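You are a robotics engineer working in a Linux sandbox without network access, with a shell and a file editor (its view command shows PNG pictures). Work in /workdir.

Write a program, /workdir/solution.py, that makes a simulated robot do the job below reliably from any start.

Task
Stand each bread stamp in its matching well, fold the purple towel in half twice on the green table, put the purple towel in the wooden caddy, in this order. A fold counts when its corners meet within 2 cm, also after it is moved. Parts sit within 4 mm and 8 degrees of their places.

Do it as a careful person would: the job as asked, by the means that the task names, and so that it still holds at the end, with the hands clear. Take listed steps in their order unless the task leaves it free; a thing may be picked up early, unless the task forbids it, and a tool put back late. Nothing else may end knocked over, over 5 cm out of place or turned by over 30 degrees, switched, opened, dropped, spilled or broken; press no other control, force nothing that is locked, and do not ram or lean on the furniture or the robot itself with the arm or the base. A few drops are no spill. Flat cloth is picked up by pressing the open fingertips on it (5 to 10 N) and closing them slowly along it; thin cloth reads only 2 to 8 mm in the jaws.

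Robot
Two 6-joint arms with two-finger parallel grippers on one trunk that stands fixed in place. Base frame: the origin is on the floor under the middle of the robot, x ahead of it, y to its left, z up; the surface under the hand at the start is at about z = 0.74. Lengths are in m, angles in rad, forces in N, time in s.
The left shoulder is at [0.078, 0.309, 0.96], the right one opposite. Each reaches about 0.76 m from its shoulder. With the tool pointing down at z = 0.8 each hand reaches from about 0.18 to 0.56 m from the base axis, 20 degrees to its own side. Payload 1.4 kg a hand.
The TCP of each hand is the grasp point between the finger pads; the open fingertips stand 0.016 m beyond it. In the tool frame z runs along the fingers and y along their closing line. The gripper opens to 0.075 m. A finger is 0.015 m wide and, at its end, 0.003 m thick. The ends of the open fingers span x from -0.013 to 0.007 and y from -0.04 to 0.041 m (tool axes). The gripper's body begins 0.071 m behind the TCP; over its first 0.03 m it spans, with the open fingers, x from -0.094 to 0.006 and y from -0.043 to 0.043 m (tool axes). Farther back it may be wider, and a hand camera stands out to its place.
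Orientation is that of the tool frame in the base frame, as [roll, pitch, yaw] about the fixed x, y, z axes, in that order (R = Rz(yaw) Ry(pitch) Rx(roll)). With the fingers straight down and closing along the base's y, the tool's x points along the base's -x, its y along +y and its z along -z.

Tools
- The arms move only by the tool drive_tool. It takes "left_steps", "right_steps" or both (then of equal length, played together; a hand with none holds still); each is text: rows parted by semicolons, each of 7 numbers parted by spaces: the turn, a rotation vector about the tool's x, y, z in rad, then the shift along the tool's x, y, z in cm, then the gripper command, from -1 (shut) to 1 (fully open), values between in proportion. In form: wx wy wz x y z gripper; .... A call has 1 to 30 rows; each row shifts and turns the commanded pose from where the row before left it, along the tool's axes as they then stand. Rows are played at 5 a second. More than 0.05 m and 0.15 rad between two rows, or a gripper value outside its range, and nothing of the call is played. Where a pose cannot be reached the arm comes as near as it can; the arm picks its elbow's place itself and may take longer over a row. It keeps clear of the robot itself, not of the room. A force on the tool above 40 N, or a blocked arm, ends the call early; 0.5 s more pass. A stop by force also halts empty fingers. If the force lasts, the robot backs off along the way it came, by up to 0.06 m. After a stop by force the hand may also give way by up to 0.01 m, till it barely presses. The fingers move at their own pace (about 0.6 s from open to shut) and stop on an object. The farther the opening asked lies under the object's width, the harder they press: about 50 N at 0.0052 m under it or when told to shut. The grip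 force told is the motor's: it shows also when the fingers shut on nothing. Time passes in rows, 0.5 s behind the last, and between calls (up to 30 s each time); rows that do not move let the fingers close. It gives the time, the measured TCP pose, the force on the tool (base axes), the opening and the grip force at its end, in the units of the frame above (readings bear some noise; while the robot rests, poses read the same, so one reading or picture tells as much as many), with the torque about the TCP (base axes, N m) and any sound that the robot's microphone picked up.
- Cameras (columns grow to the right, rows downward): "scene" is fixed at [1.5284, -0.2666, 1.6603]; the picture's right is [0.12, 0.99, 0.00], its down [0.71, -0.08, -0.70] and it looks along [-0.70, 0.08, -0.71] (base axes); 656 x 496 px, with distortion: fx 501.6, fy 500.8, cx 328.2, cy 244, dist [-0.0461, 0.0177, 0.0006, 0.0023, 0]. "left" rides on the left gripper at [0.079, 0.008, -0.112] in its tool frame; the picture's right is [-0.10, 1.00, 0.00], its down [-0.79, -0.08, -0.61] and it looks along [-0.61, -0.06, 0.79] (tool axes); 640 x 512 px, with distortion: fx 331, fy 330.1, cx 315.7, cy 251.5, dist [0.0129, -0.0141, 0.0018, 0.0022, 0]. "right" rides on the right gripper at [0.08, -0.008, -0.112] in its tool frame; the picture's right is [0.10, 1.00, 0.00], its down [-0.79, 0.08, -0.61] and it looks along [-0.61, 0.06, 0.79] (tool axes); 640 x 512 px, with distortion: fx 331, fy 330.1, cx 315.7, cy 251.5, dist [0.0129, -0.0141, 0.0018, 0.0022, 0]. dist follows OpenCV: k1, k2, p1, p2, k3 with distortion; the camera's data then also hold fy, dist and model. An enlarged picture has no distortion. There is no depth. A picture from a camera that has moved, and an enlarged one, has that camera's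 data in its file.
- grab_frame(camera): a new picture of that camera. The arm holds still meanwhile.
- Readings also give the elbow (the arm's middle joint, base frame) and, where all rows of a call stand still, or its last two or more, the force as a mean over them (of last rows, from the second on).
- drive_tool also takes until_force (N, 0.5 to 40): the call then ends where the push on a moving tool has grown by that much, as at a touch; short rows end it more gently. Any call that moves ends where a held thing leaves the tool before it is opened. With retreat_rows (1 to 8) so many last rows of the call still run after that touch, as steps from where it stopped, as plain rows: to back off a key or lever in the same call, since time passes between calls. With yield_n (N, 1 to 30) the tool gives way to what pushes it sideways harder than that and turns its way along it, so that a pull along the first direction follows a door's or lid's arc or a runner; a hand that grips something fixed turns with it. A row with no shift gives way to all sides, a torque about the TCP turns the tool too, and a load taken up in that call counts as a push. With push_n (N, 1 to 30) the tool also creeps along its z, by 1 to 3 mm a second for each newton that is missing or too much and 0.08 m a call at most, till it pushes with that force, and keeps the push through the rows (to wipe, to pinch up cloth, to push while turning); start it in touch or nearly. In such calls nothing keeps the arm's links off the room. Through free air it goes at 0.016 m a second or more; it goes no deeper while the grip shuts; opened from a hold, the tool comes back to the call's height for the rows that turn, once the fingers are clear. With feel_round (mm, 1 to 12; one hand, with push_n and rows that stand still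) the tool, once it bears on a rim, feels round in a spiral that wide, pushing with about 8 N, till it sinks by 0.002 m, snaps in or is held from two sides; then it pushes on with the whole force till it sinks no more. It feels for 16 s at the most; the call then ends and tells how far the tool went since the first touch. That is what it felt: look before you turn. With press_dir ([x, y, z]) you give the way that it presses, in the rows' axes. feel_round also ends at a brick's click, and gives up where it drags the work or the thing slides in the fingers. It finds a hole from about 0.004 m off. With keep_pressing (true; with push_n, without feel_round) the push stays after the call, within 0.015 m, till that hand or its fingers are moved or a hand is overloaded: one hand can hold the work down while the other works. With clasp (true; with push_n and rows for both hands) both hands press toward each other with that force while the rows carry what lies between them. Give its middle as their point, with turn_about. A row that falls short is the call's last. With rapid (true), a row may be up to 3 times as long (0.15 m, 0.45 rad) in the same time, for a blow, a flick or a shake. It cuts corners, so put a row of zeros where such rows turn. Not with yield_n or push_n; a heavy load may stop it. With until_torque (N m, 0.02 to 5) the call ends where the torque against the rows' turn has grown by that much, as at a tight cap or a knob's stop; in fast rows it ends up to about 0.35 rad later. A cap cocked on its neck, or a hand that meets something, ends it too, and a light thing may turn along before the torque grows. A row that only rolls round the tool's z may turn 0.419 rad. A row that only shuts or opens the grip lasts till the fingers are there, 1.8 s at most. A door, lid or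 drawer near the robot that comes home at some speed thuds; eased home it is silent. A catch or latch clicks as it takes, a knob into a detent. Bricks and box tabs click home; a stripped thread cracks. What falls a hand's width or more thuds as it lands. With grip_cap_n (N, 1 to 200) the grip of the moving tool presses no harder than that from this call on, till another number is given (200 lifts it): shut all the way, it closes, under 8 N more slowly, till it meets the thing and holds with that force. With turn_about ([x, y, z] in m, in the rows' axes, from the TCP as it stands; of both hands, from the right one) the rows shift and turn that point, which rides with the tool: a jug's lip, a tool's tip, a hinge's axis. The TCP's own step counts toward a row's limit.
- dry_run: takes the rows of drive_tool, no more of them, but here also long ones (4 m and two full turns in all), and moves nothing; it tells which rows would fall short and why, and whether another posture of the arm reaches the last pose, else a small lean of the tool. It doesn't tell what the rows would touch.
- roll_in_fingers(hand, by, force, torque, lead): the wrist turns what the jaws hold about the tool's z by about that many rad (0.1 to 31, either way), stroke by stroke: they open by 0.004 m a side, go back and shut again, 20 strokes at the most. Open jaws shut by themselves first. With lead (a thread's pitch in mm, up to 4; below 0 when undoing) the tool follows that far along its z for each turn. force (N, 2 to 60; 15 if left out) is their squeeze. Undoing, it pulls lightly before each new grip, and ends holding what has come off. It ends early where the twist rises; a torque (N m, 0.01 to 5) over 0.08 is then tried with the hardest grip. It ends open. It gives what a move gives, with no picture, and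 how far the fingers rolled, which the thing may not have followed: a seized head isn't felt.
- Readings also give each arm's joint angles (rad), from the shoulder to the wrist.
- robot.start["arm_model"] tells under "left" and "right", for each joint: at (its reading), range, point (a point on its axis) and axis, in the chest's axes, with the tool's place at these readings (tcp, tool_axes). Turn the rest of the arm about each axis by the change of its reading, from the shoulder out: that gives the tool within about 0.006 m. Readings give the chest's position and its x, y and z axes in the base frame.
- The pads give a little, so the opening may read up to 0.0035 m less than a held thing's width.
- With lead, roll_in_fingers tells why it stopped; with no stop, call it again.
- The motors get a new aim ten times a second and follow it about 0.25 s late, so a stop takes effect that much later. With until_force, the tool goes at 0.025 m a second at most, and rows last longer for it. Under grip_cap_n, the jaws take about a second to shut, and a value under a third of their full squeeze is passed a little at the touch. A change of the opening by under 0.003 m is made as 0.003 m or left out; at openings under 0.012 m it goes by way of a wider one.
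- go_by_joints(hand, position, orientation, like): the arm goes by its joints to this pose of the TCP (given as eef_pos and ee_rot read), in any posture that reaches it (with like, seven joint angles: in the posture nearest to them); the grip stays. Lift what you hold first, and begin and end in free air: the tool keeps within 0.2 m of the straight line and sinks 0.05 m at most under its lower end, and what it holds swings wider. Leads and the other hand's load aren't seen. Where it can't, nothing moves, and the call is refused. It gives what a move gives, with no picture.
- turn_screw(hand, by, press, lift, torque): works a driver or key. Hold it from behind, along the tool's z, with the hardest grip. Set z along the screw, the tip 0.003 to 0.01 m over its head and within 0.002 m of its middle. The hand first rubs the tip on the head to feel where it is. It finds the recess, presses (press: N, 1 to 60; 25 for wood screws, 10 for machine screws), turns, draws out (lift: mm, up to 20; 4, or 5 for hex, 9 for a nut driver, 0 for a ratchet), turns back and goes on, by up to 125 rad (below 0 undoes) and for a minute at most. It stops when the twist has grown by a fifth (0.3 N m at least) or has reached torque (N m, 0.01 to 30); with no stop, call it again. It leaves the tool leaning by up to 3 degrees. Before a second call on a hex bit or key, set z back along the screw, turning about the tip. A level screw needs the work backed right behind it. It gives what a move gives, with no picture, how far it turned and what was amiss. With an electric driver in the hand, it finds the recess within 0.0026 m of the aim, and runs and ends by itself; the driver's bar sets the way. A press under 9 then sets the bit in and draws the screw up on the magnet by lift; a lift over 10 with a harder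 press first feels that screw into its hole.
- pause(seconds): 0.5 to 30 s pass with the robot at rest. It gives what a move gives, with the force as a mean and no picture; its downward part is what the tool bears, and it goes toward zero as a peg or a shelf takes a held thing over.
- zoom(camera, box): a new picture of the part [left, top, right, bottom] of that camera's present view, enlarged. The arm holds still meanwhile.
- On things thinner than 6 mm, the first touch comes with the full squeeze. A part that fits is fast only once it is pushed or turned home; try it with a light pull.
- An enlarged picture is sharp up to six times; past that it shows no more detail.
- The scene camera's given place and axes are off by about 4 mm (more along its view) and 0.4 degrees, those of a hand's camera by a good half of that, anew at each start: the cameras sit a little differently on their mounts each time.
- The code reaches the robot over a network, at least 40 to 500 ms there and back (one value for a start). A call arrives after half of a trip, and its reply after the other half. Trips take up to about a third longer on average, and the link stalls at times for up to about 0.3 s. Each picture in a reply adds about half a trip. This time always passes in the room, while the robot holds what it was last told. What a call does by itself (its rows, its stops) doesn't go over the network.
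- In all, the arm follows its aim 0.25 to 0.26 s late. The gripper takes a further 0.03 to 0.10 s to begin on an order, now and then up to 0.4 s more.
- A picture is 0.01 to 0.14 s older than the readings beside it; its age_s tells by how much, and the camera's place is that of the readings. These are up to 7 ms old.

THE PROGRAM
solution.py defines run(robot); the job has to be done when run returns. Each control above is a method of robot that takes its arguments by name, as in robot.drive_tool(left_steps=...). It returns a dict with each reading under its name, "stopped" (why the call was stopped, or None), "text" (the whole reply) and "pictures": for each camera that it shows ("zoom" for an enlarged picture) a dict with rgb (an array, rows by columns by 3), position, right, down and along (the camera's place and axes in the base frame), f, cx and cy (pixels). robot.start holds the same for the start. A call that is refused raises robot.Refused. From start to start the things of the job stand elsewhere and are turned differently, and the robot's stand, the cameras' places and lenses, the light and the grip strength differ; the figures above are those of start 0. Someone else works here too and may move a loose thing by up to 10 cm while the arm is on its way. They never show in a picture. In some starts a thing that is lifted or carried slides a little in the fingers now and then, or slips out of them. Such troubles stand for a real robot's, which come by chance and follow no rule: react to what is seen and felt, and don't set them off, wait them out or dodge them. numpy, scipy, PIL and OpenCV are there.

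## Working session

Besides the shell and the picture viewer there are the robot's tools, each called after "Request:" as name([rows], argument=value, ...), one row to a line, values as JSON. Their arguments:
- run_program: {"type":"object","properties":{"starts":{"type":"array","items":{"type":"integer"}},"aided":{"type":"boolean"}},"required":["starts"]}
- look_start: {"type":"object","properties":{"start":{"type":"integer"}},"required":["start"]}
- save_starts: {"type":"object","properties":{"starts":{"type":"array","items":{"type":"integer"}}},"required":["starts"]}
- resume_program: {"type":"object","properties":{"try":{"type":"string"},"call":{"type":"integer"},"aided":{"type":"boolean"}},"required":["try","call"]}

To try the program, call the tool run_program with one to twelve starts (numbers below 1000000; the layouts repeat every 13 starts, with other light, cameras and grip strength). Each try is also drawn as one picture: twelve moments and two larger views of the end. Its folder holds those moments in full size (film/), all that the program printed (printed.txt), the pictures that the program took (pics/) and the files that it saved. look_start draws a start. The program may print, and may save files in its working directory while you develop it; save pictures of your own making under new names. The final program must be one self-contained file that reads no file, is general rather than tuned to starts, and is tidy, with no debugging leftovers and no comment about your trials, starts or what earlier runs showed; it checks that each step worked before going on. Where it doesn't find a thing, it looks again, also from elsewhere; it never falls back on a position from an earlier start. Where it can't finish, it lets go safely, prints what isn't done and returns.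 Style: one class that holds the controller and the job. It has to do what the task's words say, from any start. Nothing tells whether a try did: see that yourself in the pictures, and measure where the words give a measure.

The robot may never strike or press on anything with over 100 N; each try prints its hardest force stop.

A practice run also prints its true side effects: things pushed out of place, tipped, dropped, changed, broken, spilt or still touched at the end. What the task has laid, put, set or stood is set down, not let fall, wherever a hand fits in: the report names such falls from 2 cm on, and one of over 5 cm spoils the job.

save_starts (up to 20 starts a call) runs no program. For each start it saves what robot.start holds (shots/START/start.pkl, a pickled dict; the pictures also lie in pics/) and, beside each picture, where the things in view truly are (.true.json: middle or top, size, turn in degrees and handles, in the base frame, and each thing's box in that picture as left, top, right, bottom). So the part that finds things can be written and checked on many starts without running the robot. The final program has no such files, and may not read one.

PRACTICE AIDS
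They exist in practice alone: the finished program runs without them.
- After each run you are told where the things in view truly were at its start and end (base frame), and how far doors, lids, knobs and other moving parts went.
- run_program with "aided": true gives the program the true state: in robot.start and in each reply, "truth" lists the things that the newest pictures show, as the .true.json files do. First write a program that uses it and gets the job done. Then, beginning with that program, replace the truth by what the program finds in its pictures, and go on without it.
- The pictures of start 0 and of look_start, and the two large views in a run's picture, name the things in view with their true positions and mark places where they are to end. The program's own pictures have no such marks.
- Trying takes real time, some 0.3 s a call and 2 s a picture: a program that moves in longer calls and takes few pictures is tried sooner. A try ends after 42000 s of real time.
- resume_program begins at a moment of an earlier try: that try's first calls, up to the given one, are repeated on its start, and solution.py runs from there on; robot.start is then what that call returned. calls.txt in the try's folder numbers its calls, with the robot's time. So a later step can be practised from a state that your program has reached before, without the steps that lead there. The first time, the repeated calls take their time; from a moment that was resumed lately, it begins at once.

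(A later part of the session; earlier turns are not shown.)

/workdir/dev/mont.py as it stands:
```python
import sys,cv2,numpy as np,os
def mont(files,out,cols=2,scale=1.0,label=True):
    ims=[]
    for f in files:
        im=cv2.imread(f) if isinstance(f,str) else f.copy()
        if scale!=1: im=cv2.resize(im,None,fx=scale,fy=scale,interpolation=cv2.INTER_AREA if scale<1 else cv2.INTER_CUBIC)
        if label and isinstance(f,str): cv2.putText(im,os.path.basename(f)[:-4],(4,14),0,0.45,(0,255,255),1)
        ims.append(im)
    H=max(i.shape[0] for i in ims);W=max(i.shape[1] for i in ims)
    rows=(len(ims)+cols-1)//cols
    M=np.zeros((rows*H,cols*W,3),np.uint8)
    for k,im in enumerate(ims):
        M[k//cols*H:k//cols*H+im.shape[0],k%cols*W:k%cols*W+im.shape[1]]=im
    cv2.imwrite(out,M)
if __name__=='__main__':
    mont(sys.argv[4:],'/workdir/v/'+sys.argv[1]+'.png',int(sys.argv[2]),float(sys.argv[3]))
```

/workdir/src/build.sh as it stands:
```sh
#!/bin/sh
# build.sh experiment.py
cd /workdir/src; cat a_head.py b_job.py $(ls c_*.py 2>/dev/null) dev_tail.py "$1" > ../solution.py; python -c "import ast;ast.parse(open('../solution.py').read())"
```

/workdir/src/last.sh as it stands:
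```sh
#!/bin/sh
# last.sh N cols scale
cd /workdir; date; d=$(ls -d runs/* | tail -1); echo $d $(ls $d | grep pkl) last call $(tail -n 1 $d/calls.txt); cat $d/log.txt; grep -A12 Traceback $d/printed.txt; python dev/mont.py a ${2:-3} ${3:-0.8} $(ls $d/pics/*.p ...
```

View /workdir/v/a.png

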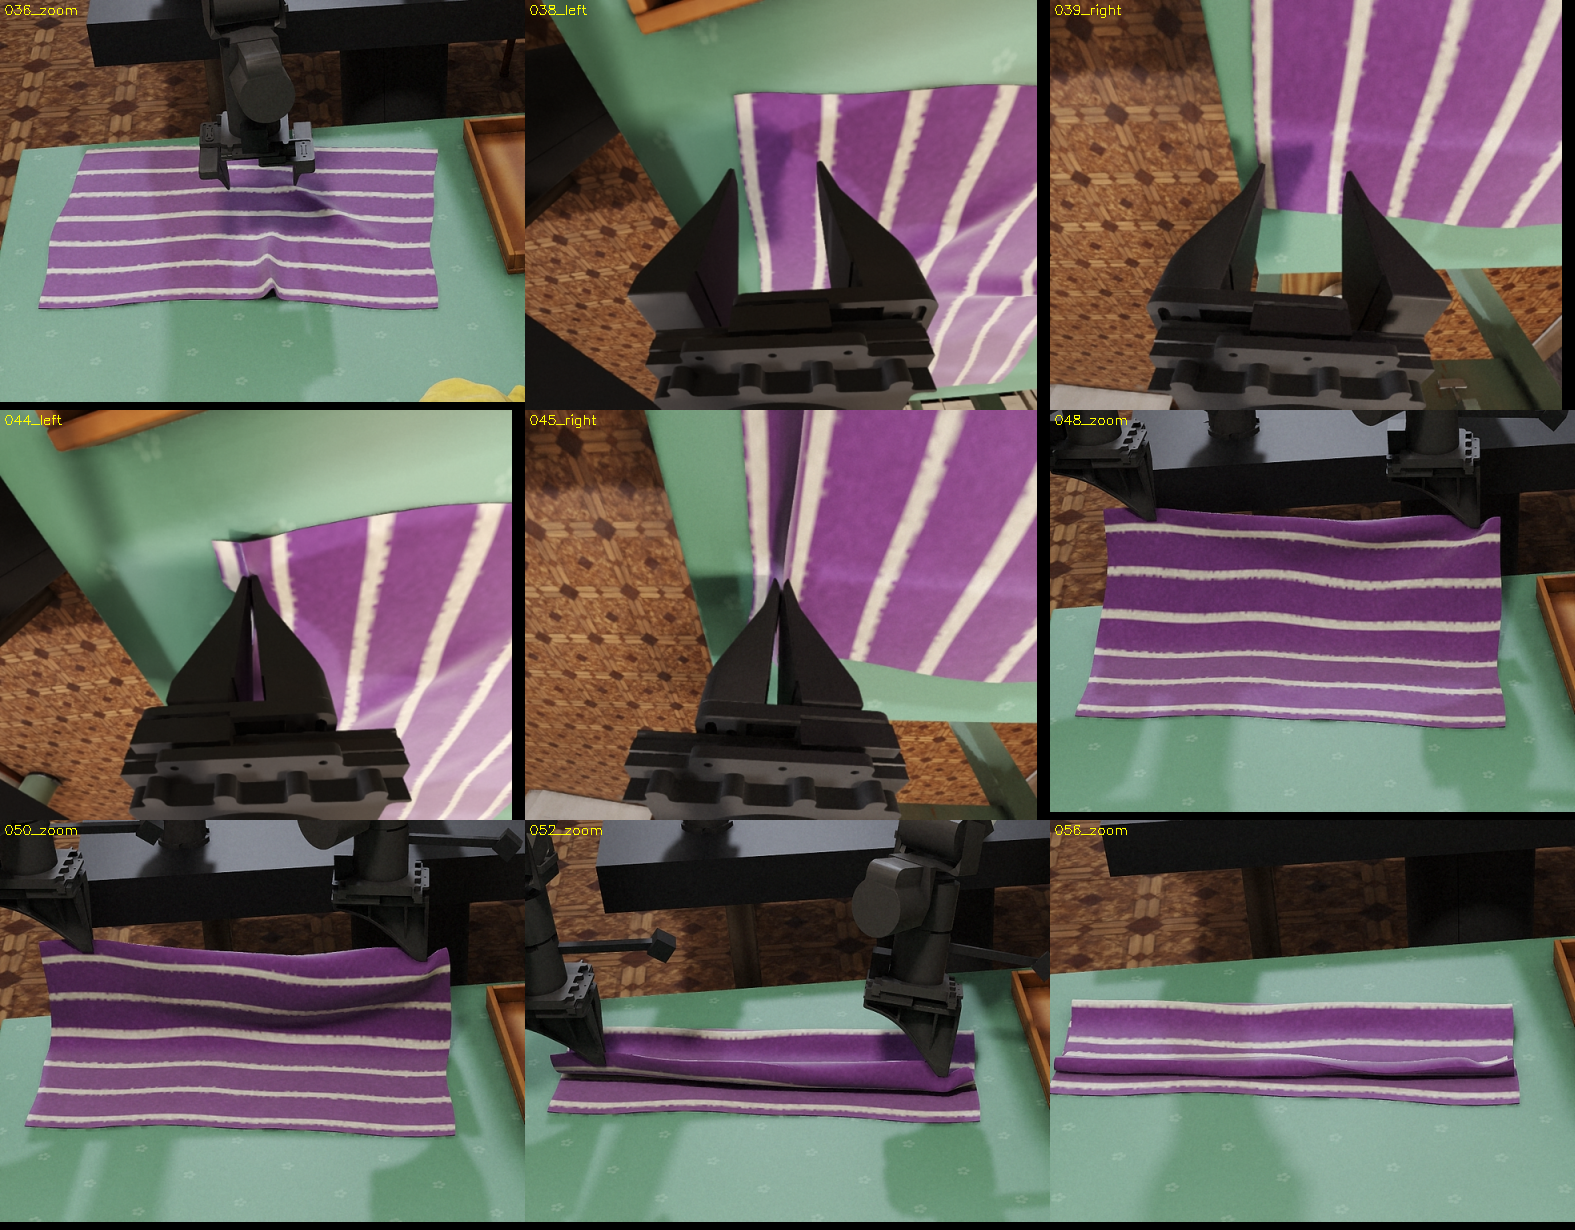

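```bash
cd /workdir; ls; ls src runs; cat build.sh last.sh; cat src/a_head.py
```

```text
dev
pics
runs
shots
solution.py
src
start0
v
runs:
002_start6
003_start0
004_start1
005_start1
005_start14
005_start27
005_start40
006_start1
006_start15
006_start9
007_start0
007_start10
007_start11
007_start12
007_start19
007_start2
007_start3
007_start4
007_start5
007_start6
007_start7
007_start8
008_start4
009_start4
010_start4
011_start4
012_start4
013_start4
014_start4
015_start4
016_start4

src:
a_head.py
b_job.py
build.sh
dev_tail.py
e1.py
e2.py
e3.py
e4.py
e5.py
e6.py
e7.py
last.sh
"""Stands five bread stamps in their wells, folds a towel twice and lays it in the caddy.

Things are found by fitting their known shapes to the pictures. The caddy also serves as the
target against which the scene camera and the joints of both arms are calibrated.
Lengths are in m and angles in rad, in the base frame unless a comment says otherwise.
"""
from collections import namedtuple
from itertools import permutations, product
from types import SimpleNamespace as Record

import cv2
import numpy as np
from scipy.optimize import least_squares
from scipy.spatial.transform import Rotation

X, Y, Z = np.eye(3)
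TABLE_Z = 0.74

LEFT, RIGHT = "left", "right"
SIDE = {LEFT: 1, RIGHT: -1}
JOINT_RANGE = np.array([[-2.58, 3.01], [-1.53, 2.05], [0.04, 3.05], [-1.53, 1.53], [0.04, 3.1], [-2.05, 2.05]])
JOINT_STIFFNESS = np.array([80, 80, 80, 10, 10, 10])  # N m per rad
UPPER_ARM, FOREARM = 0.264, np.array([0.245, 0, 0.06])
WRIST_TO_TCP = np.array([0.044, 0, 0.1663])
FINGERTIP = np.array([-0.003, 0, 0.016])
FULL_OPENING = 0.075

# The five stamps and their wells go by their colours, from the largest to the smallest.
RED, YELLOW, WHITE, GREEN, BLUE, WOOD, TABLE, BOARD, GREY, PURPLE = range(10)
STAMP_NAMES = ("largest", "large", "medium", "small", "smallest")
HEAD_RADIUS = np.array([0.027, 0.0235, 0.02, 0.017, 0.014])
WELLS = np.array([[x, 0.101, 0.008] for x in (-0.1034, -0.0388, 0.0188, 0.0704, 0.1165)])
TOWEL_WIDTH, TOWEL_LENGTH = 0.317, 0.46

# Each colour as a chain of regressions on g = log(green), r = log(red) - g and b = log(blue) - g:
# mean and spread of g; mean, slope on g and spread of r; mean, slopes on g and r, spread of b.
COLOURS = np.float32([
    [3.48, 0.45, 1.30, -0.25, 0.15, -0.37, 0.08, -0.09, 0.12],
    [4.52, 0.45, 0.42, -0.28, 0.07, -1.43, -0.38, -1.64, 0.19],
    [4.89, 0.33, 0.11, -0.16, 0.05, -0.18, 0.00, -1.04, 0.05],
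    [4.24, 0.45, -0.67, -0.19, 0.19, -0.85, 0.05, 0.16, 0.12],
    [3.81, 0.45, -0.37, -0.12, 0.17, 0.34, -0.07, -0.52, 0.08],
    [4.71, 0.40, 0.38, -0.33, 0.07, -0.67, -0.10, -1.12, 0.17],
    [5.05, 0.35, -0.25, 0.20, 0.08, -0.21, 0.15, 0.00, 0.07],
    [5.12, 0.22, 0.15, -0.22, 0.04, -0.37, 0.10, -1.57, 0.05],
    [3.65, 0.42, 0.06, 0.01, 0.07, -0.13, 0.05, -0.06, 0.09],
    [4.55, 0.45, 0.44, -0.35, 0.11, 0.40, -0.10, 0.59, 0.08]])


# A stage of a move: the TCP's pose, the jaws' opening, a downward push in N and the least number of
# rows to take for it. What is None stays as it was.
Step = namedtuple("Step", "position axes opening push rows", defaults=[None] * 5)


class Trouble(Exception):
    """A step did not go as planned."""


# ---------------------------------------------------------------- geometry and kinematics

def turn(vector):
    return cv2.Rodrigues(np.asarray(vector, float))[0]


def turn_between(start, end):
    """The rotation vector, in the axes of start, that leads to end."""
    return Rotation.from_matrix(start.T @ end).as_rotvec()


def unit(vector):
    return vector / np.linalg.norm(vector, axis=-1, keepdims=True)


def heading(vector):
    return np.arctan2(vector[1], vector[0])


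def level(angle):
    return np.array([np.cos(angle), np.sin(angle), 0])


def tool_axes(azimuth, tilt, roll=0.0):
    """Fingers down, then tilted to point toward the azimuth, then rolled about themselves."""
    return turn(azimuth * Z) @ turn(-tilt * Y) @ np.diag([-1.0, 1, -1]) @ turn(roll * Z)


def fingertips(position, axes):
    return position + axes @ FINGERTIP


def tips_at(point, axes, *rest, **named):
    """The step that brings the middle of the fingertips to a point."""
    return Step(point - axes @ FINGERTIP, axes, *rest, **named)


def between(start, end, part):
    position, opening, push = (old + part * (new - old) for old, new in
                               ((start.position, end.position), (start.opening, end.opening), (start.push, end.push)))
    return Step(position, start.axes @ turn(part * turn_between(start.axes, end.axes)), opening, push)


def shoulder(hand):
    return np.array([0.06, 0.3 * SIDE[hand], 0.96])


def pose_of(hand, q):
    """The position and axes of the TCP at these joint angles."""
    side = SIDE[hand]
    axes = turn(-side * q[0] * Z)
    position = shoulder(hand) + axes @ (0.02 * X)
    for angle, link in ((q[1], UPPER_ARM * Z), (q[2] - np.pi / 2, FOREARM), (q[3], 0.074 * X)):
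        axes = axes @ turn(angle * Y)
        position = position + axes @ link
    axes = axes @ turn(side * (q[4] - np.pi / 2) * Z) @ turn(-side * q[5] * X) @ turn(np.pi / 2 * Y)
    return position + axes @ WRIST_TO_TCP, axes


def joints_of(hand, position, axes):
    """The joint angles for a pose, and the room they leave to their limits (below 0: out of reach)."""
    wrist = position - axes @ WRIST_TO_TCP - shoulder(hand)
    azimuth = heading(wrist)
    local = turn(-azimuth * Z) @ axes
    lean = np.arcsin(np.clip(local[1, 2], -1, 1))
    pitch = (np.arctan2(-local[2, 2], local[0, 2]) + np.pi / 2) % (2 * np.pi) - np.pi / 2
    rest = (turn(pitch * Y) @ turn(lean * Z)).T @ local
    out = np.hypot(*wrist[:2]) - 0.02 - 0.074 * np.cos(pitch)
    up = wrist[2] + 0.074 * np.sin(pitch)
    span, fore = np.hypot(out, up), np.linalg.norm(FOREARM)
    bend = np.arccos(np.clip((span ** 2 - UPPER_ARM ** 2 - fore ** 2) / (2 * UPPER_ARM * fore), -1, 1))
    lift = np.arctan2(out, up) - np.arctan2(fore * np.sin(bend), UPPER_ARM + fore * np.cos(bend))
    elbow = bend + np.arctan2(FOREARM[2], FOREARM[0])
    side = SIDE[hand]
    q = np.array([-side * azimuth, lift, elbow, pitch - lift - elbow + np.pi / 2, np.pi / 2 + side * lean,
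                  -side * np.arctan2(rest[2, 1], rest[1, 1])])
    return q, min(10 * (UPPER_ARM + fore - span), *(q - JOINT_RANGE[:, 0]), *(JOINT_RANGE[:, 1] - q))


# ---------------------------------------------------------------- shapes
# A body has axes R and an origin t. It consists of cones (x, y, r0, z0, r1, z1, colour) around
# its z and of boxes (two corners, colour). Colour -1 marks a surface of no definite colour.

def lathe(x, y, profile, colours):
    return [(x, y, *profile[i], *profile[i + 1], colour) for i, colour in enumerate(colours)]


def caddy_body(axes, origin):
    cones = []
    for kind, ((x, y, floor), r) in enumerate(zip(WELLS, HEAD_RADIUS)):
        ring = [(r + 0.0043, floor), (r + 0.0043, 0.0246), (r + 0.003, 0.0247), (r + 0.0005, floor)]
        cones += lathe(x, y, ring, [kind] * 3)
    x, y, wall, floor, top = 0.1448, 0.14, 0.0065, 0.008, 0.0288
    boxes = [(-x, -y, 0, x, y, floor, WOOD)]
    boxes += [(-x, at, floor, x, at + wall, top, WOOD) for at in (-y, 0.062, y - wall)]
    boxes += [(at, -y, floor, at + wall, y, top, WOOD) for at in (-x, x - wall)]
    return Record(R=axes, t=origin, cones=np.array(cones), boxes=np.array(boxes))


def board_body(axes, origin):
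    return Record(R=axes, t=origin, cones=np.zeros((0, 7)), boxes=np.array([[-0.16, -0.04, 0, 0.16, 0.04, 0.01, BOARD]]))


def stamp_body(kind, axes, origin):
    r = HEAD_RADIUS[kind]
    profile = [(0, 0), (r - 0.002, 0.0001), (r - 0.002, 0.0099), (r, 0.01), (r, 0.0183), (r, 0.0256), (r, 0.0262),
               (0.0086, 0.036), (0.0132, 0.0697), (0.0124, 0.0864), (0.0067, 0.092), (0, 0.0921)]
    cones = lathe(0, 0, profile, [-1, -1, -1, WOOD, kind] + [WOOD] * 6)
    return Record(R=axes, t=origin, cones=np.array(cones), boxes=np.zeros((0, 7)), kind=kind)


def placed(body, points):
    return points @ body.R.T + body.t


# ---------------------------------------------------------------- pictures

def make_view(picture):
    """An undistorted picture with its camera (K, R, t) and each pixel's chance of each colour."""
    matrix = np.array([[picture["f"], 0, picture["cx"]], [0, picture.get("fy", picture["f"]), picture["cy"]], [0, 0, 1]])
    rgb = picture["rgb"]
    if picture.get("dist") is not None:
        rgb = cv2.undistort(rgb, matrix, np.array(picture["dist"], float))
    image = cv2.GaussianBlur(rgb.astype(np.float32), (0, 0), 0.7)
    axes = Rotation.from_matrix(np.stack([picture[name] for name in ("right", "down", "along")], 1)).as_matrix()
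    return Record(image=image, chance=colour_chances(image), K=matrix, R=axes, t=np.array(picture["position"], float))


def colour_chances(image):
    """How well each pixel suits each colour, from 0 to 1, after balancing the picture on the table's green."""
    red, green, blue = cv2.split(np.log(image + 6))
    tones = np.array([green, red - green, blue - green])
    table = (tones[0] > 4.3) & (tones[1] < -0.1) & (abs(tones[2] + 0.2) < 0.25)
    if table.mean() > 0.03:
        tones -= 0.7 * (np.median(tones[:, table], axis=1) - COLOURS[TABLE, [0, 2, 5]])[:, None, None]
    chance = []
    for g0, g_spread, r0, r_on_g, r_spread, b0, b_on_g, b_on_r, b_spread in COLOURS:
        g, r, b = tones[0] - g0, tones[1] - r0, tones[2] - b0
        miss = (g / g_spread) ** 2 + ((r - r_on_g * g) / r_spread) ** 2 + ((b - b_on_g * g - b_on_r * r) / b_spread) ** 2
        chance.append((1 + miss / 8) ** -4.5 / (g_spread * r_spread * b_spread) ** 0.7)
    chance = np.array(chance) / sum(chance) * np.clip((image.max(2) - 8) / 20, 0, 1)
    chance[WOOD] += 0.3 * (chance[WHITE] + chance[BOARD] + chance[YELLOW])
    return chance


def project(view, points):
    seen = (points - view.t) @ view.R @ view.K.T
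    return seen[..., :2] / np.maximum(seen[..., 2:], 1e-3)


def rays(view, pixels):
    return np.concatenate([pixels, np.ones_like(pixels[..., :1])], -1) @ np.linalg.inv(view.K).T @ view.R.T


def on_level(view, pixels, height):
    ray = rays(view, pixels)
    return view.t + ray * (height - view.t[2]) / np.minimum(ray[..., 2:], -1e-6)


def chance_at(view, colour, pixels):
    """The chance of a colour at these pixels; 0 outside the picture."""
    height, width = view.image.shape[:2]
    x, y = np.moveaxis(np.rint(pixels).astype(int), -1, 0)
    return view.chance[colour, y.clip(0, height - 1), x.clip(0, width - 1)] * ((x >= 0) & (x < width) & (y >= 0) & (y < height))


def cast(view, pixels, bodies):
    """Depth, colour and body index (-1: the table) of what these pixels should show."""
    ray = rays(view, pixels)
    depth = (TABLE_Z - view.t[2]) / np.minimum(ray[:, 2], -1e-6)
    colour, owner = np.full(len(ray), TABLE), np.full(len(ray), -1)
    for index, body in enumerate(bodies):
        eye, way = (view.t - body.t) @ body.R, ray @ body.R + 1e-12
        wx, wy, wz = way.T[:, :, None]
        x, y, r0, z0, r1, z1, colours = body.cones.T
        slope = (r1 - r0) / (z1 - z0)
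        dx, dy, radius = eye[0] - x, eye[1] - y, r0 + slope * (eye[2] - z0)
        a, b = wx ** 2 + wy ** 2 - (slope * wz) ** 2, dx * wx + dy * wy - radius * slope * wz
        root = b * b - a * (dx ** 2 + dy ** 2 - radius ** 2)
        hits = (np.array([-1, 1])[:, None, None] * np.sqrt(abs(root)) - b) / a
        part = (eye[2] + hits * wz - z0) / (z1 - z0)
        hits = np.where((root > 0) & (part >= 0) & (part <= 1) & (hits > 0), hits, np.inf).min(0)
        low, high = (body.boxes[:, :3] - eye) / way[:, None], (body.boxes[:, 3:6] - eye) / way[:, None]
        enter, leave = np.minimum(low, high).max(2), np.maximum(low, high).min(2)
        hits = np.hstack([hits, np.where((enter < leave) & (enter > 0), enter, np.inf)])
        nearer = hits.min(1) < depth
        depth[nearer], owner[nearer] = hits.min(1)[nearer], index
        colour[nearer] = np.r_[colours, body.boxes[:, 6]][hits.argmin(1)[nearer]]
    return depth, colour, owner


def outline(view, body):
    """Points on a body's rims, level edges and silhouette, and their tangents, in its own frame."""
    eye = (view.t - body.t) @ body.R
    gap = 4 * max(np.linalg.norm(eye), 0.15) / view.K[0, 0]
    points, tangents, lines = [], [], []
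    for x, y, r0, z0, r1, z1, _ in body.cones:
        middle = np.array([x, y, 0])
        for radius, z in [(r0, z0), (r1, z1)] if z1 < z0 else [(r0, z0)]:
            angles = np.linspace(0, 2 * np.pi, int(2 * np.pi * radius / gap), endpoint=False)
            around = np.c_[np.cos(angles), np.sin(angles), 0 * angles]
            points.append(middle + radius * around + z * Z)
            tangents.append(np.cross(Z, around))
        grazing = (r0 + (r1 - r0) * (eye[2] - z0) / (z1 - z0)) / np.hypot(eye[0] - x, eye[1] - y)
        if abs(grazing) < 1 and abs(z1 - z0) > 0.002:
            for angle in heading(eye - middle) + np.array([1, -1]) * np.arccos(grazing):
                lines.append((middle + r0 * level(angle) + z0 * Z, middle + r1 * level(angle) + z1 * Z))
    for x0, y0, z0, x1, y1, z1, _ in body.boxes:
        for z in (z0, z1):
            corners = np.array([[x0, y0, z], [x1, y0, z], [x1, y1, z], [x0, y1, z]])
            lines += zip(corners, np.roll(corners, 1, 0))
    for start, end in lines:
        count = max(1, int(np.linalg.norm(end - start) / gap))
        points.append(start + (np.arange(count)[:, None] + 0.5) / count * (end - start))
        tangents.append(np.tile(unit(end - start), (count, 1)))
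    return np.vstack(points), np.vstack(tangents)


def expected_edges(view, body, others):
    """The outline points that should show as a change from one colour to another."""
    points, tangents = outline(view, body)
    pixels = project(view, placed(body, points))
    normals = unit((project(view, placed(body, points + 1e-4 * tangents)) - pixels) @ [[0, 1], [-1, 0]] + 1e-12)
    distance = (placed(body, points) - view.t) @ view.R[:, 2]
    keep = (pixels > 4).all(1) & (pixels < np.array(view.image.shape[1::-1]) - 5).all(1) & (distance > 0.02)
    points, pixels, normals, distance = points[keep], pixels[keep], normals[keep], distance[keep]
    probes = np.vstack([pixels + step * normals for step in (-2, -0.15, 0.15, 2)])
    depth, colour, owner = (found.reshape(4, -1) for found in cast(view, probes, [body, *others]))
    unhidden = depth[1:3].min(0) > distance - 0.002 - 0.004 * (depth[1:3].max(0) > distance + 0.004)
    keep = (colour[1] != colour[2]) & (colour[0] == colour[1]) & (colour[2] == colour[3]) & (colour.min(0) >= 0)
    keep &= unhidden & (owner[1:3] == 0).any(0)
    return Record(view=view, points=points[keep], pixels=pixels[keep], normals=normals[keep],
                  before=colour[1][keep], after=colour[2][keep])


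def match_edges(edges, reach):
    """Where, within reach pixels along its normal, each expected edge is seen, and how surely."""
    view, steps = edges.view, np.arange(-reach - 3, reach + 3.01, 0.5)
    line = (edges.pixels[:, None] + steps[:, None] * edges.normals[:, None]).astype(np.float32)
    before, after = chance_at(view, edges.before[:, None], line), chance_at(view, edges.after[:, None], line)
    fit = np.sqrt(np.maximum(before[:, :-12], before[:, 2:-10]) * np.maximum(after[:, 12:], after[:, 10:-2]))
    shade = np.sqrt(cv2.remap(view.image, line, None, cv2.INTER_LINEAR, borderMode=cv2.BORDER_REPLICATE) + 4)
    change = shade[:, 7:-5] - shade[:, 5:-7]
    change = np.linalg.norm(change - 0.6 * change.mean(2, keepdims=True), axis=2)
    steps, rows, around = steps[6:-6], np.arange(len(line)), np.array([[-1], [0], [1]])
    best = (fit * np.sqrt(change) * (1 - 0.3 * (steps / reach) ** 2)).argmax(1).clip(1, len(steps) - 2)
    for _ in range(2):
        best = (best + change[rows, best + around].argmax(0) - 1).clip(1, len(steps) - 2)
    low, peak, high = change[rows, best + around]
    offset = steps[best] + 0.5 * np.clip(0.5 * (low - high) / np.minimum(low - 2 * peak + high, -1e-6), -0.5, 0.5)
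    edges.found = edges.pixels + offset[:, None] * edges.normals
    edges.weight = np.clip((fit[rows, best] - 0.15) / 0.4, 0, 1)
    return edges


def best_shift(view, body, reach, others=()):
    """The shift of the whole outline that suits the colours best, and its score from 0 to 1."""
    edges = expected_edges(view, body, others)
    if not len(edges.points):
        return np.zeros(2), 0.0
    some = slice(None, None, len(edges.points) // 200 + 1)
    steps = np.arange(-reach, reach + 1, 2)
    shifts = np.array(list(product(steps, steps)))[:, None]
    pixels, across = edges.pixels[some] + shifts, 3 * edges.normals[some]
    score = np.sqrt(chance_at(view, edges.before[some], pixels - across) * chance_at(view, edges.after[some], pixels + across)).mean(1)
    return shifts[score.argmax(), 0], score.max()


def align(views, body, put, start, spread, reaches, others=()):
    """Fits the values with which put() places a body or a camera so that the body's edges lie as seen."""
    values = start = np.array(start, float)
    for reach in reaches:
        put(values)
        edges = [expected_edges(view, body, others) for view in views]
        edges = [match_edges(one, reach) for one in edges if len(one.points) > 3]
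        if not edges:
            return Record(values=values, count=0, share=0.0, certainty=np.zeros((len(start), len(start))))
        weight, scale = np.concatenate([one.weight for one in edges]), max(0.5, reach / 4)

        def misses(trial):
            put(trial)
            return np.concatenate([((project(e.view, placed(body, e.points)) - e.found) * e.normals).sum(1) for e in edges])

        def residuals(trial):
            miss = misses(trial)
            return np.r_[weight * np.sign(miss) * scale * np.sqrt(np.log1p((miss / scale) ** 2)), (trial - start) / spread]

        solution = least_squares(residuals, values, x_scale=0.01, max_nfev=15)
        values = solution.x
    good = (weight > 0.5) & (abs(misses(values)) < 1.2)
    return Record(values=values, count=good.sum(), share=good.mean(), certainty=solution.jac.T @ solution.jac)


def align_camera(view, body, reach, spread=(0.1, 0.02), others=()):
    """Moves a view's camera to where it sees the body as the picture does."""
    axes, origin = view.R, view.t

    def put(values):
        view.R, view.t = axes @ turn(values[:3]), origin + values[3:]

    shift = best_shift(view, body, reach, others)[0] / view.K[0, 0]
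    return align([view], body, put, [shift[1], -shift[0], 0, 0, 0, 0], np.repeat(spread, 3), (14, 8, 4, 2), others)


def align_flat(views, body, reaches=(14, 8, 4, 2), others=()):
    """Slides and turns a body on the table to where the views show it."""
    axes, origin = body.R, body.t

    def put(values):
        body.R, body.t = turn(values[2] * Z) @ axes, origin + [values[0], values[1], 0]

    return align(views, body, put, np.zeros(3), np.array([0.05, 0.05, 0.3]), reaches, others)


def find_rectangle(view, colours, half, height):
    """Turn and place of the rectangle of these colours and half size that is best ringed by the table."""
    grid = np.stack(np.meshgrid(np.arange(0.1, 1.1, 0.01), np.arange(-0.8, 0.9, 0.01), [height], indexing="ij"), -1)[:, :, 0]
    pixels = project(view, grid)
    inside, outside = sum(chance_at(view, one, pixels) for one in colours).clip(0, 1), chance_at(view, TABLE, pixels)
    cells = np.stack(np.meshgrid(*[np.arange(-26, 27) * 0.01] * 2, indexing="ij"), -1)
    best = []
    for angle in np.radians(np.arange(-90, 90, 4)):
        beyond = (abs(cells @ turn(angle * Z)[:2, :2]) - half).max(-1)
        masks = np.float32([beyond < 0, (beyond > 0.01) & (beyond < 0.03)])
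        score = sum(cv2.filter2D(seen, -1, mask / mask.sum(), borderType=cv2.BORDER_CONSTANT) for seen, mask in zip((inside, outside), masks))
        best.append((score.max(), angle, score.argmax()))
    _, angle, index = max(best)
    return turn(angle * Z), np.append(grid.reshape(-1, 3)[index, :2], TABLE_Z)
cat: build.sh: No such file or directory
cat: last.sh: No such file or directory
```

```bash
cd /workdir; cat src/b_job.py; cat src/dev_tail.py; cat src/e7.py
```

```text
# ---------------------------------------------------------------- the controller and the job

class Job:
    def __init__(self, robot):
        self.robot, self.reading = robot, robot.start
        self.bias = {hand: np.zeros(6) for hand in SIDE}
        self.aim = {hand: self.read_pose(hand) for hand in SIDE}
        self.goal = {hand: Step(*self.aim[hand], FULL_OPENING, 0.0) for hand in SIDE}
        self.scene_fix = np.eye(3), np.zeros(3)
        self.overview = self.caddy = None

    # ---- moving

    def read_pose(self, hand):
        return np.array(self.reading[hand + "_eef_pos"]), Rotation.from_euler("xyz", self.reading[hand + "_ee_rot"]).as_matrix()

    def width(self, hand):
        return self.reading[hand + "_width"]

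    def calibrated(self, hand, pose):
        return pose_of(hand, joints_of(hand, *pose)[0] + self.bias[hand])

    def pose(self, hand):
        """Where the tool truly is."""
        return self.calibrated(hand, self.read_pose(hand))

    def room(self, hand, position, axes):
        """The room to the limits of reach at a true pose; below 0 the pose can't be reached."""
        q, room = joints_of(hand, position, axes)
        return min(room, joints_of(hand, *pose_of(hand, q - self.bias[hand]))[1])

    def drive(self, plans, pace=0.045, **options):
        """Leads one hand or both through lists of steps; returns why the robot stopped, or None."""
        rows = {hand: [self.goal[hand]] for hand in plans}
        for stage in zip(*plans.values()):
            count = 1
            for hand, wish in zip(plans, stage):
                start = rows[hand][-1]
                end = start._replace(**{name: value for name, value in wish._asdict().items() if value is not None})
                rows[hand].append(end)
                count = max(count, wish.rows or 1, np.linalg.norm(end.position - start.position) / pace + abs(end.push - start.push) / 4,
                            np.linalg.norm(turn_between(start.axes, end.axes)) / 0.135)
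            for row in rows.values():
                row[-1:] = [between(*row[-2:], part) for part in np.linspace(0, 1, int(np.ceil(count)) + 1)[1:]]
        for hand, row in rows.items():
            if min(self.room(hand, step.position, step.axes) for step in row[1:]) < -0.02:
                raise Trouble(f"the {hand} hand can't reach that far")
        for first in range(1, len(row), 30):
            steps = {hand + "_steps": ";".join(self.row_to(hand, step) for step in row[first:first + 30]) for hand, row in rows.items()}
            self.reading = self.robot.drive_tool(**steps, **options)
            if self.reading["stopped"]:
                for hand in plans:
                    self.take_over(hand)
                return self.reading["stopped"]
        return None

    def row_to(self, hand, step):
        """The row that leads on to a step. To push down, the soft joints are aimed as far past it as they will yield."""
        q = joints_of(hand, step.position, step.axes)[0]
        if step.push:
            heights = np.array([fingertips(*pose_of(hand, q + 1e-4 * one))[2] for one in np.eye(7, 6)])
            q = q - step.push * (heights[:6] - heights[6]) / 1e-4 / JOINT_STIFFNESS
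        (position, axes), (old_position, old_axes) = pose_of(hand, q - self.bias[hand]), self.aim[hand]
        self.aim[hand], self.goal[hand] = (position, axes), step
        row = *turn_between(old_axes, axes), *(100 * (position - old_position) @ old_axes), 2 * step.opening / FULL_OPENING - 1
        return " ".join(f"{value:.5f}" for value in row)

    def take_over(self, hand):
        """Goes on from where the tool is, as the robot does after a stop."""
        self.aim[hand] = self.read_pose(hand)
        self.goal[hand] = Step(*self.pose(hand), self.goal[hand].opening, 0.0)

    def swing(self, targets):
        """Steps that lead each hand to its target by even turns of the joints."""
        joints = {hand: [joints_of(hand, *step[:2])[0] for step in (self.goal[hand], target)] for hand, target in targets.items()}
        count = int(max(abs(last - first).max() for first, last in joints.values()) / 0.25) + 2
        return {hand: [Step(*pose_of(hand, q), targets[hand].opening) for q in np.linspace(first, last, count)[1:]]
                for hand, (first, last) in joints.items()}

    def rest_pose(self, hand):
        position = np.array([0.24, 0.42 * SIDE[hand], 1.06])
        return position, tool_axes(heading(position - shoulder(hand)), 0.3)

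    def park(self, *hands):
        self.drive(self.swing({hand: Step(*self.rest_pose(hand), FULL_OPENING) for hand in hands}))

    # ---- looking

    def scene_view(self, point=None, width=None):
        """A picture from the scene camera: all of it, or enlarged to this width around a point."""
        if point is None:
            picture = self.robot.grab_frame(camera="scene")["pictures"]["scene"]
        else:
            size = np.array(self.overview.image.shape[1::-1])
            half = np.minimum(width * self.overview.K[0, 0] / np.linalg.norm(point - self.overview.t) / 2, size[0] / 2) * size / size[0]
            middle = np.clip(project(self.overview, point), half, size - half)
            picture = self.robot.zoom(camera="scene", box=[int(value) for value in (*(middle - half), *(middle + half))])["pictures"]["zoom"]
        view = make_view(picture)
        view.R, view.t = self.scene_fix[0] @ view.R, view.t + self.scene_fix[1]
        if point is None:
            self.overview = view
        return view

    def hand_view(self, hand):
        view = make_view(self.robot.grab_frame(camera=hand)["pictures"][hand])
        position, axes = self.read_pose(hand)
        view.hand, view.joints = hand, joints_of(hand, position, axes)[0]
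        view.mount = axes.T @ view.R, (view.t - position) @ axes
        view.R, view.t = self.hand_camera(view, self.bias[hand])
        return view

    @staticmethod
    def hand_camera(view, bias):
        position, axes = pose_of(view.hand, view.joints + bias)
        return axes @ view.mount[0], position + axes @ view.mount[1]

    def look_at(self, hand, point, distance, tilt=0.0, roll=0.0):
        """A hand's picture that has the point in the part that the fingers leave free."""
        for tilt, distance in product(np.arange(tilt, 1.2, 0.1), distance + np.arange(3) * 0.05):
            axes = tool_axes(heading(point - shoulder(hand)), tilt, roll)
            position = point - axes @ (distance * np.array([-0.34, 0, 0.94]) + [0.079, 0, -0.112])
            if position[2] > TABLE_Z + 0.15 and self.room(hand, position, axes) > 0.08:
                self.drive(self.swing({hand: Step(position, axes, FULL_OPENING)}))
                return self.hand_view(hand)
        raise Trouble(f"the {hand} hand has no view of {point.round(2)}")

    # ---- calibration

    def find_caddy(self):
        """Finds the caddy with the scene camera; returns the enlarged view of it."""
        axes, origin = find_rectangle(self.scene_view(), (WOOD, WHITE), (0.145, 0.14), TABLE_Z + 0.015)
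        view, fits = self.scene_view(origin, 0.62), []
        for quarter in range(4):
            caddy = caddy_body(axes @ turn(quarter * np.pi / 2 * Z), origin)
            caddy.t = on_level(view, project(view, origin) + best_shift(view, caddy, 24)[0], TABLE_Z)
            fits.append((align_flat([view], caddy).count, caddy))
        count, self.caddy = max(fits, key=lambda fit: fit[0])
        if count < 170:
            raise Trouble("the caddy was not found")
        return view

    def calibrate(self):
        """Finds the joints' offsets, the caddy's place and the scene camera's error, from views of the caddy."""
        self.park(*SIDE)
        scene, sightings = self.find_caddy(), []
        for hand in (RIGHT, LEFT):
            for distance, tilt, roll in ((0.36, 0.0, 0.0), (0.3, 0.5, 0.8), (0.32, 0.4, -0.8)):
                view = self.look_at(hand, placed(self.caddy, 0.03 * Y), distance, tilt, roll)
                fit = align_camera(view, self.caddy, 50)
                if fit.share > 0.4 and fit.count > 120:
                    spread = np.linalg.inv(fit.certainty) + np.diag(np.repeat([0.003, 0.001], 3) ** 2)
                    sightings.append((view, np.linalg.cholesky(np.linalg.inv(spread)).T))
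                    self.fit_bias(sightings, False)
            self.park(hand)
        if min(sum(view.hand == hand for view, _ in sightings) for hand in SIDE) < 2:
            raise Trouble("the hands' cameras don't see the caddy well")
        axes, origin = scene.R, scene.t
        self.fit_bias(sightings, True)
        align_camera(scene, self.caddy, 40, (0.01, 0.01))
        self.scene_fix = scene.R @ axes.T @ self.scene_fix[0], scene.t - origin + self.scene_fix[1]
        self.scene_view()

    def fit_bias(self, sightings, move_caddy):
        """Fits the joints' offsets, and a shift and turn of the caddy, to the cameras' sightings of it."""
        middle = self.caddy.t

        def residuals(values):
            spin, shift = turn(values[14] * Z), np.array([*values[12:14], 0])
            misses = [values / np.r_[np.tile([0.012, 0.012, 0.012, 0.022, 0.022, 0.035], 2), 0.015, 0.015, 0.01]]
            for view, weight in sightings:
                axes, origin = self.hand_camera(view, values[:6] if view.hand == LEFT else values[6:12])
                misses.append(weight @ np.r_[turn_between(spin @ view.R, axes), origin - spin @ (view.t - middle) - middle - shift])
            return np.concatenate(misses)

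        solution = least_squares(residuals, np.zeros(15), x_scale=0.01)
        self.fit_log = solution
        self.bias = {LEFT: solution.x[:6], RIGHT: solution.x[6:12]}
        for hand in SIDE:
            self.goal[hand] = Step(*self.calibrated(hand, self.aim[hand]), *self.goal[hand][2:])
        if move_caddy:
            self.caddy.R, self.caddy.t = turn(solution.x[14] * Z) @ self.caddy.R, middle + [*solution.x[12:14], 0]


import builtins, os, pickle, time
np.set_printoptions(precision=4, suppress=True, linewidth=170)
def log(*a):
    with open('log.txt', 'a') as f: builtins.print(*a, file=f)
def things(r): return {t['name'] + ('_top' if 'top' in t else ''): t for t in r.get('truth', [])}
def start_no(): return int(os.getcwd().split('start')[-1].split('_')[0])
class Spy:
    def __init__(s, robot): s.r = robot; s.start = robot.start; s.Refused = robot.Refused; s.truth = things(robot.start); s.n = 0; s.pics = []
    def __getattr__(s, name):
        def call(**kw):
            r = getattr(s.r, name)(**kw); s.n += 1; s.truth.update(things(r)); s.last = r
            x = [l for l in r['text'].split('\n') if not l.startswith(('left_', 'right_', 'chest', 'clock', 'left joints', 'right joints'))]
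            if x and name == 'drive_tool': log('  TEXT', s.n, ' '.join(x)[:300])
            return r
        return call
class Dev(Job):
    def __init__(s, robot):
        super().__init__(Spy(robot))
    def show(s, *hands, tag=''):
        for h in hands:
            p, R = s.pose(h); g, G = s.goal[h][:2]
            dq = joints_of(h, *s.read_pose(h))[0] - joints_of(h, *s.aim[h])[0]
            log(tag, '#%d' % s.robot.n, h[0], 't', s.reading['clock'], p, 'err', ((p - g) * 1000).round(1), np.degrees(G @ turn_between(G, R)).round(1), 'dq', (dq * 1000).round(), 'F', s.reading[h + '_force'], 'w', s.width(h), s.reading[h + '_grip_force'])
    def towel(s, tag=''):
        t = s.robot.truth['purple towel']
        C = np.array(t['own_corners']); D = np.linalg.norm(C[:, None] - C[None], axis=2)
        log('TOWEL', tag, '#%d' % s.robot.n, C.round(3).tolist(), 'd01,02,03,12,13,23', (D[np.triu_indices(4, 1)] * 1000).round(), 'top', t['top_z'], 'open', t['lies_open'])
        return C
    def save(s, name='state.pkl'):
        pickle.dump({k: v for k, v in s.__dict__.items() if k not in ('robot', 'reading', 'fit_log') and not k.startswith('overview')} | dict(goal={h: tuple(g) for h, g in s.goal.items()}, overview=Record(K=s.overview.K, R=s.overview.R, t=s.overview.t, image=np.zeros((*s.overview.image.shape[:2], 0)))), open('%03d_' % s.robot.n + name, 'wb'))
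    def load(s, f):
        d = pickle.load(open(f, 'rb')); s.__dict__.update(d)
        if 'goal' not in d: s.goal = {h: Step(*s.calibrated(h, s.aim[h]), s.opening[h], 0.0) for h in SIDE}
        else: s.goal = {h: Step(*g) for h, g in d['goal'].items()}
    def z(s, p, w=0.6, tag=''):
        s.scene_view(np.array(p, float), w); return s.towel(tag)
    def cloth_axes(s, hand, points, across, least=0.0):
        best = None
        for sign, tilt in product((1, -1), np.arange(-0.8, 0.81, 0.05)):
            axes = tool_axes(heading(sign * across) - np.pi / 2, tilt)
            room = min(s.room(hand, p - axes @ FINGERTIP, axes) for p in points)
            cost = abs(tilt - least) + 20 * max(0, 0.1 - room) + 0.05 * abs(joints_of(hand, points[0], axes)[0][5])
            if best is None or cost < best[0]: best = cost, axes
        return best[1]
    def tip(s, h):
        p, R = s.pose(h); return p + R @ FINGERTIP
def flat(p): return np.array([p[0], p[1], TABLE_Z])
def _leaned(s, h, p, base, room=0.1):
    way = np.cross(unit(flat(p) - flat(shoulder(h))), Z)
    for t in np.arange(0, 1.3, 0.02):
        R = turn(t * way) @ base
        if s.room(h, p - R @ FINGERTIP, R) > room: break
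    return R
Dev.leaned = _leaned
def _pinch(s, M, A, gap, out=None, F=8.0):
    d = {h: (out[h] if out else np.zeros(3)) for h in M}
    s.drive({h: [tips_at(M[h] + 0.005 * Z, A[h], gap), tips_at(M[h] - 0.002 * Z, A[h], push=F, rows=3)] for h in M}); s.show(*M, tag='press')
    s.drive({h: [tips_at(M[h] - 0.002 * Z - d[h] * (gap - 0.012) / 2, A[h], 0.012, rows=6), tips_at(M[h] - 0.002 * Z - d[h] * (gap - 0.003) / 2, A[h], 0.0), Step(rows=2)] for h in M})
    s.show(*M, tag='pinch')
    for _ in range(3):
        weak = [h for h in M if s.reading[h + '_grip_force'] < 12]
        if not weak: break
        s.drive({h: [Step(opening=0.008), Step(opening=0.0), Step(rows=2)] for h in weak}); s.show(*weak, tag='again')
Dev.pinch = _pinch
def _corners(s, p, w, tag): return [flat(c) for c in s.z(p, w, tag) + s.off]
Dev.corners = _corners
EOF_MARK = 0
def run(robot):
    j = Dev(robot); j.load('/workdir/runs/008_start4/018_state.pkl'); t0 = time.time()
    j.take_over(RIGHT)
    j.off = j.caddy.t - flat(j.robot.truth['wooden caddy']['centre'])
    FL, NL, NR, FR = [flat(c) for c in j.towel('start') + j.off]
    c = (FL + NL + NR + FR) / 4; yaw = heading(FL - NL + FR - NR)
    goal = np.array([0.31 + 0.1585, j.caddy.t[1] - 0.18 - 0.23, TABLE_Z])
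    A0, A1 = tool_axes(yaw, 0.05), tool_axes(0, 0.05)
    j.drive(j.swing({RIGHT: tips_at(c + 0.03 * Z, A0, 0.075)}))
    j.drive({RIGHT: [tips_at(c + 0.004 * Z, A0), tips_at(c - 0.002 * Z, A0, push=6, rows=2), tips_at(goal - 0.002 * Z, A1, rows=5), Step(rows=1), Step(push=0), tips_at(goal + 0.04 * Z, A1)]})
    FL, NL, NR, FR = j.corners([0.45, -0.22, 0.74], 0.65, 'aligned')
    ex, ey = unit(FL - NL + FR - NR), unit(NL - NR + FL - FR); gap = 0.045; s = 0.039
    M = {LEFT: NL - 0.045 * ey + (s - gap / 2) * ex, RIGHT: NR + 0.045 * ey + (s - gap / 2) * ex}
    yaw = heading(ex); base = {LEFT: tool_axes(yaw - np.pi / 2, 0), RIGHT: tool_axes(yaw - np.pi / 2, 0)}
    A = {h: j.cloth_axes(h, [M[h] + 0.03 * Z, M[h] - 0.01 * Z], ex) for h in SIDE}; log([A[h][:, ::2].T for h in SIDE])
    base = {h: tool_axes(heading(np.cross(A[h][:, 1], Z)), 0) for h in SIDE}
    j.drive(j.swing({h: tips_at(M[h] + 0.03 * Z, A[h], gap) for h in SIDE}))
    for h in SIDE: j.hand_view(h)
    j.M, j.A = M, A; j.save()
    j.pinch(M, A, gap, {h: -ex for h in SIDE})
    for h in SIDE: j.hand_view(h)
    def go(P, **kw):
        log(j.drive({h: [tips_at(p, j.leaned(h, p, base[h]), push=0) for p in P[h]] for h in SIDE}, **kw)); j.show(*SIDE)
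    H = {h: M[h] + gap / 2 * ex for h in SIDE}; zt = 0.118
    go({h: [H[h] + 0.01 * Z, H[h] + 0.06 * Z - 0.02 * ex, H[h] + zt * Z - 0.05 * ex] for h in SIDE}, pace=0.02)
    if min(j.width(h) for h in SIDE) < 0.001: j.z([0.5, -0.22, 0.76], 0.6, 'miss'); return
    FL, NL, NR, FR = j.corners([0.4, -0.22, 0.78], 0.6, 'up'); j.base = base; j.save()
    ey = unit(FL - FR); ex = np.cross(ey, Z); E = {LEFT: FL - 0.045 * ey, RIGHT: FR + 0.045 * ey}
    go({h: [E[h] - 0.165 * ex + zt * Z] for h in SIDE}, pace=0.02); j.corners([0.4, -0.22, 0.78], 0.6, 'vertical')
    go({h: [E[h] - 0.10 * ex + 0.075 * Z, E[h] - 0.05 * ex + 0.025 * Z] for h in SIDE}, pace=0.018); j.corners([0.4, -0.22, 0.76], 0.6, 'down'); j.save()
    G = dict(j.goal)
    j.drive({h: [Step(opening=0.03, rows=2), Step(G[h][0] + 0.05 * Z, rows=3)] for h in SIDE}); j.park(*SIDE)
    j.z([0.42, -0.22, 0.74], 0.55, 'folded'); j.save(); log('real', time.time() - t0)
```

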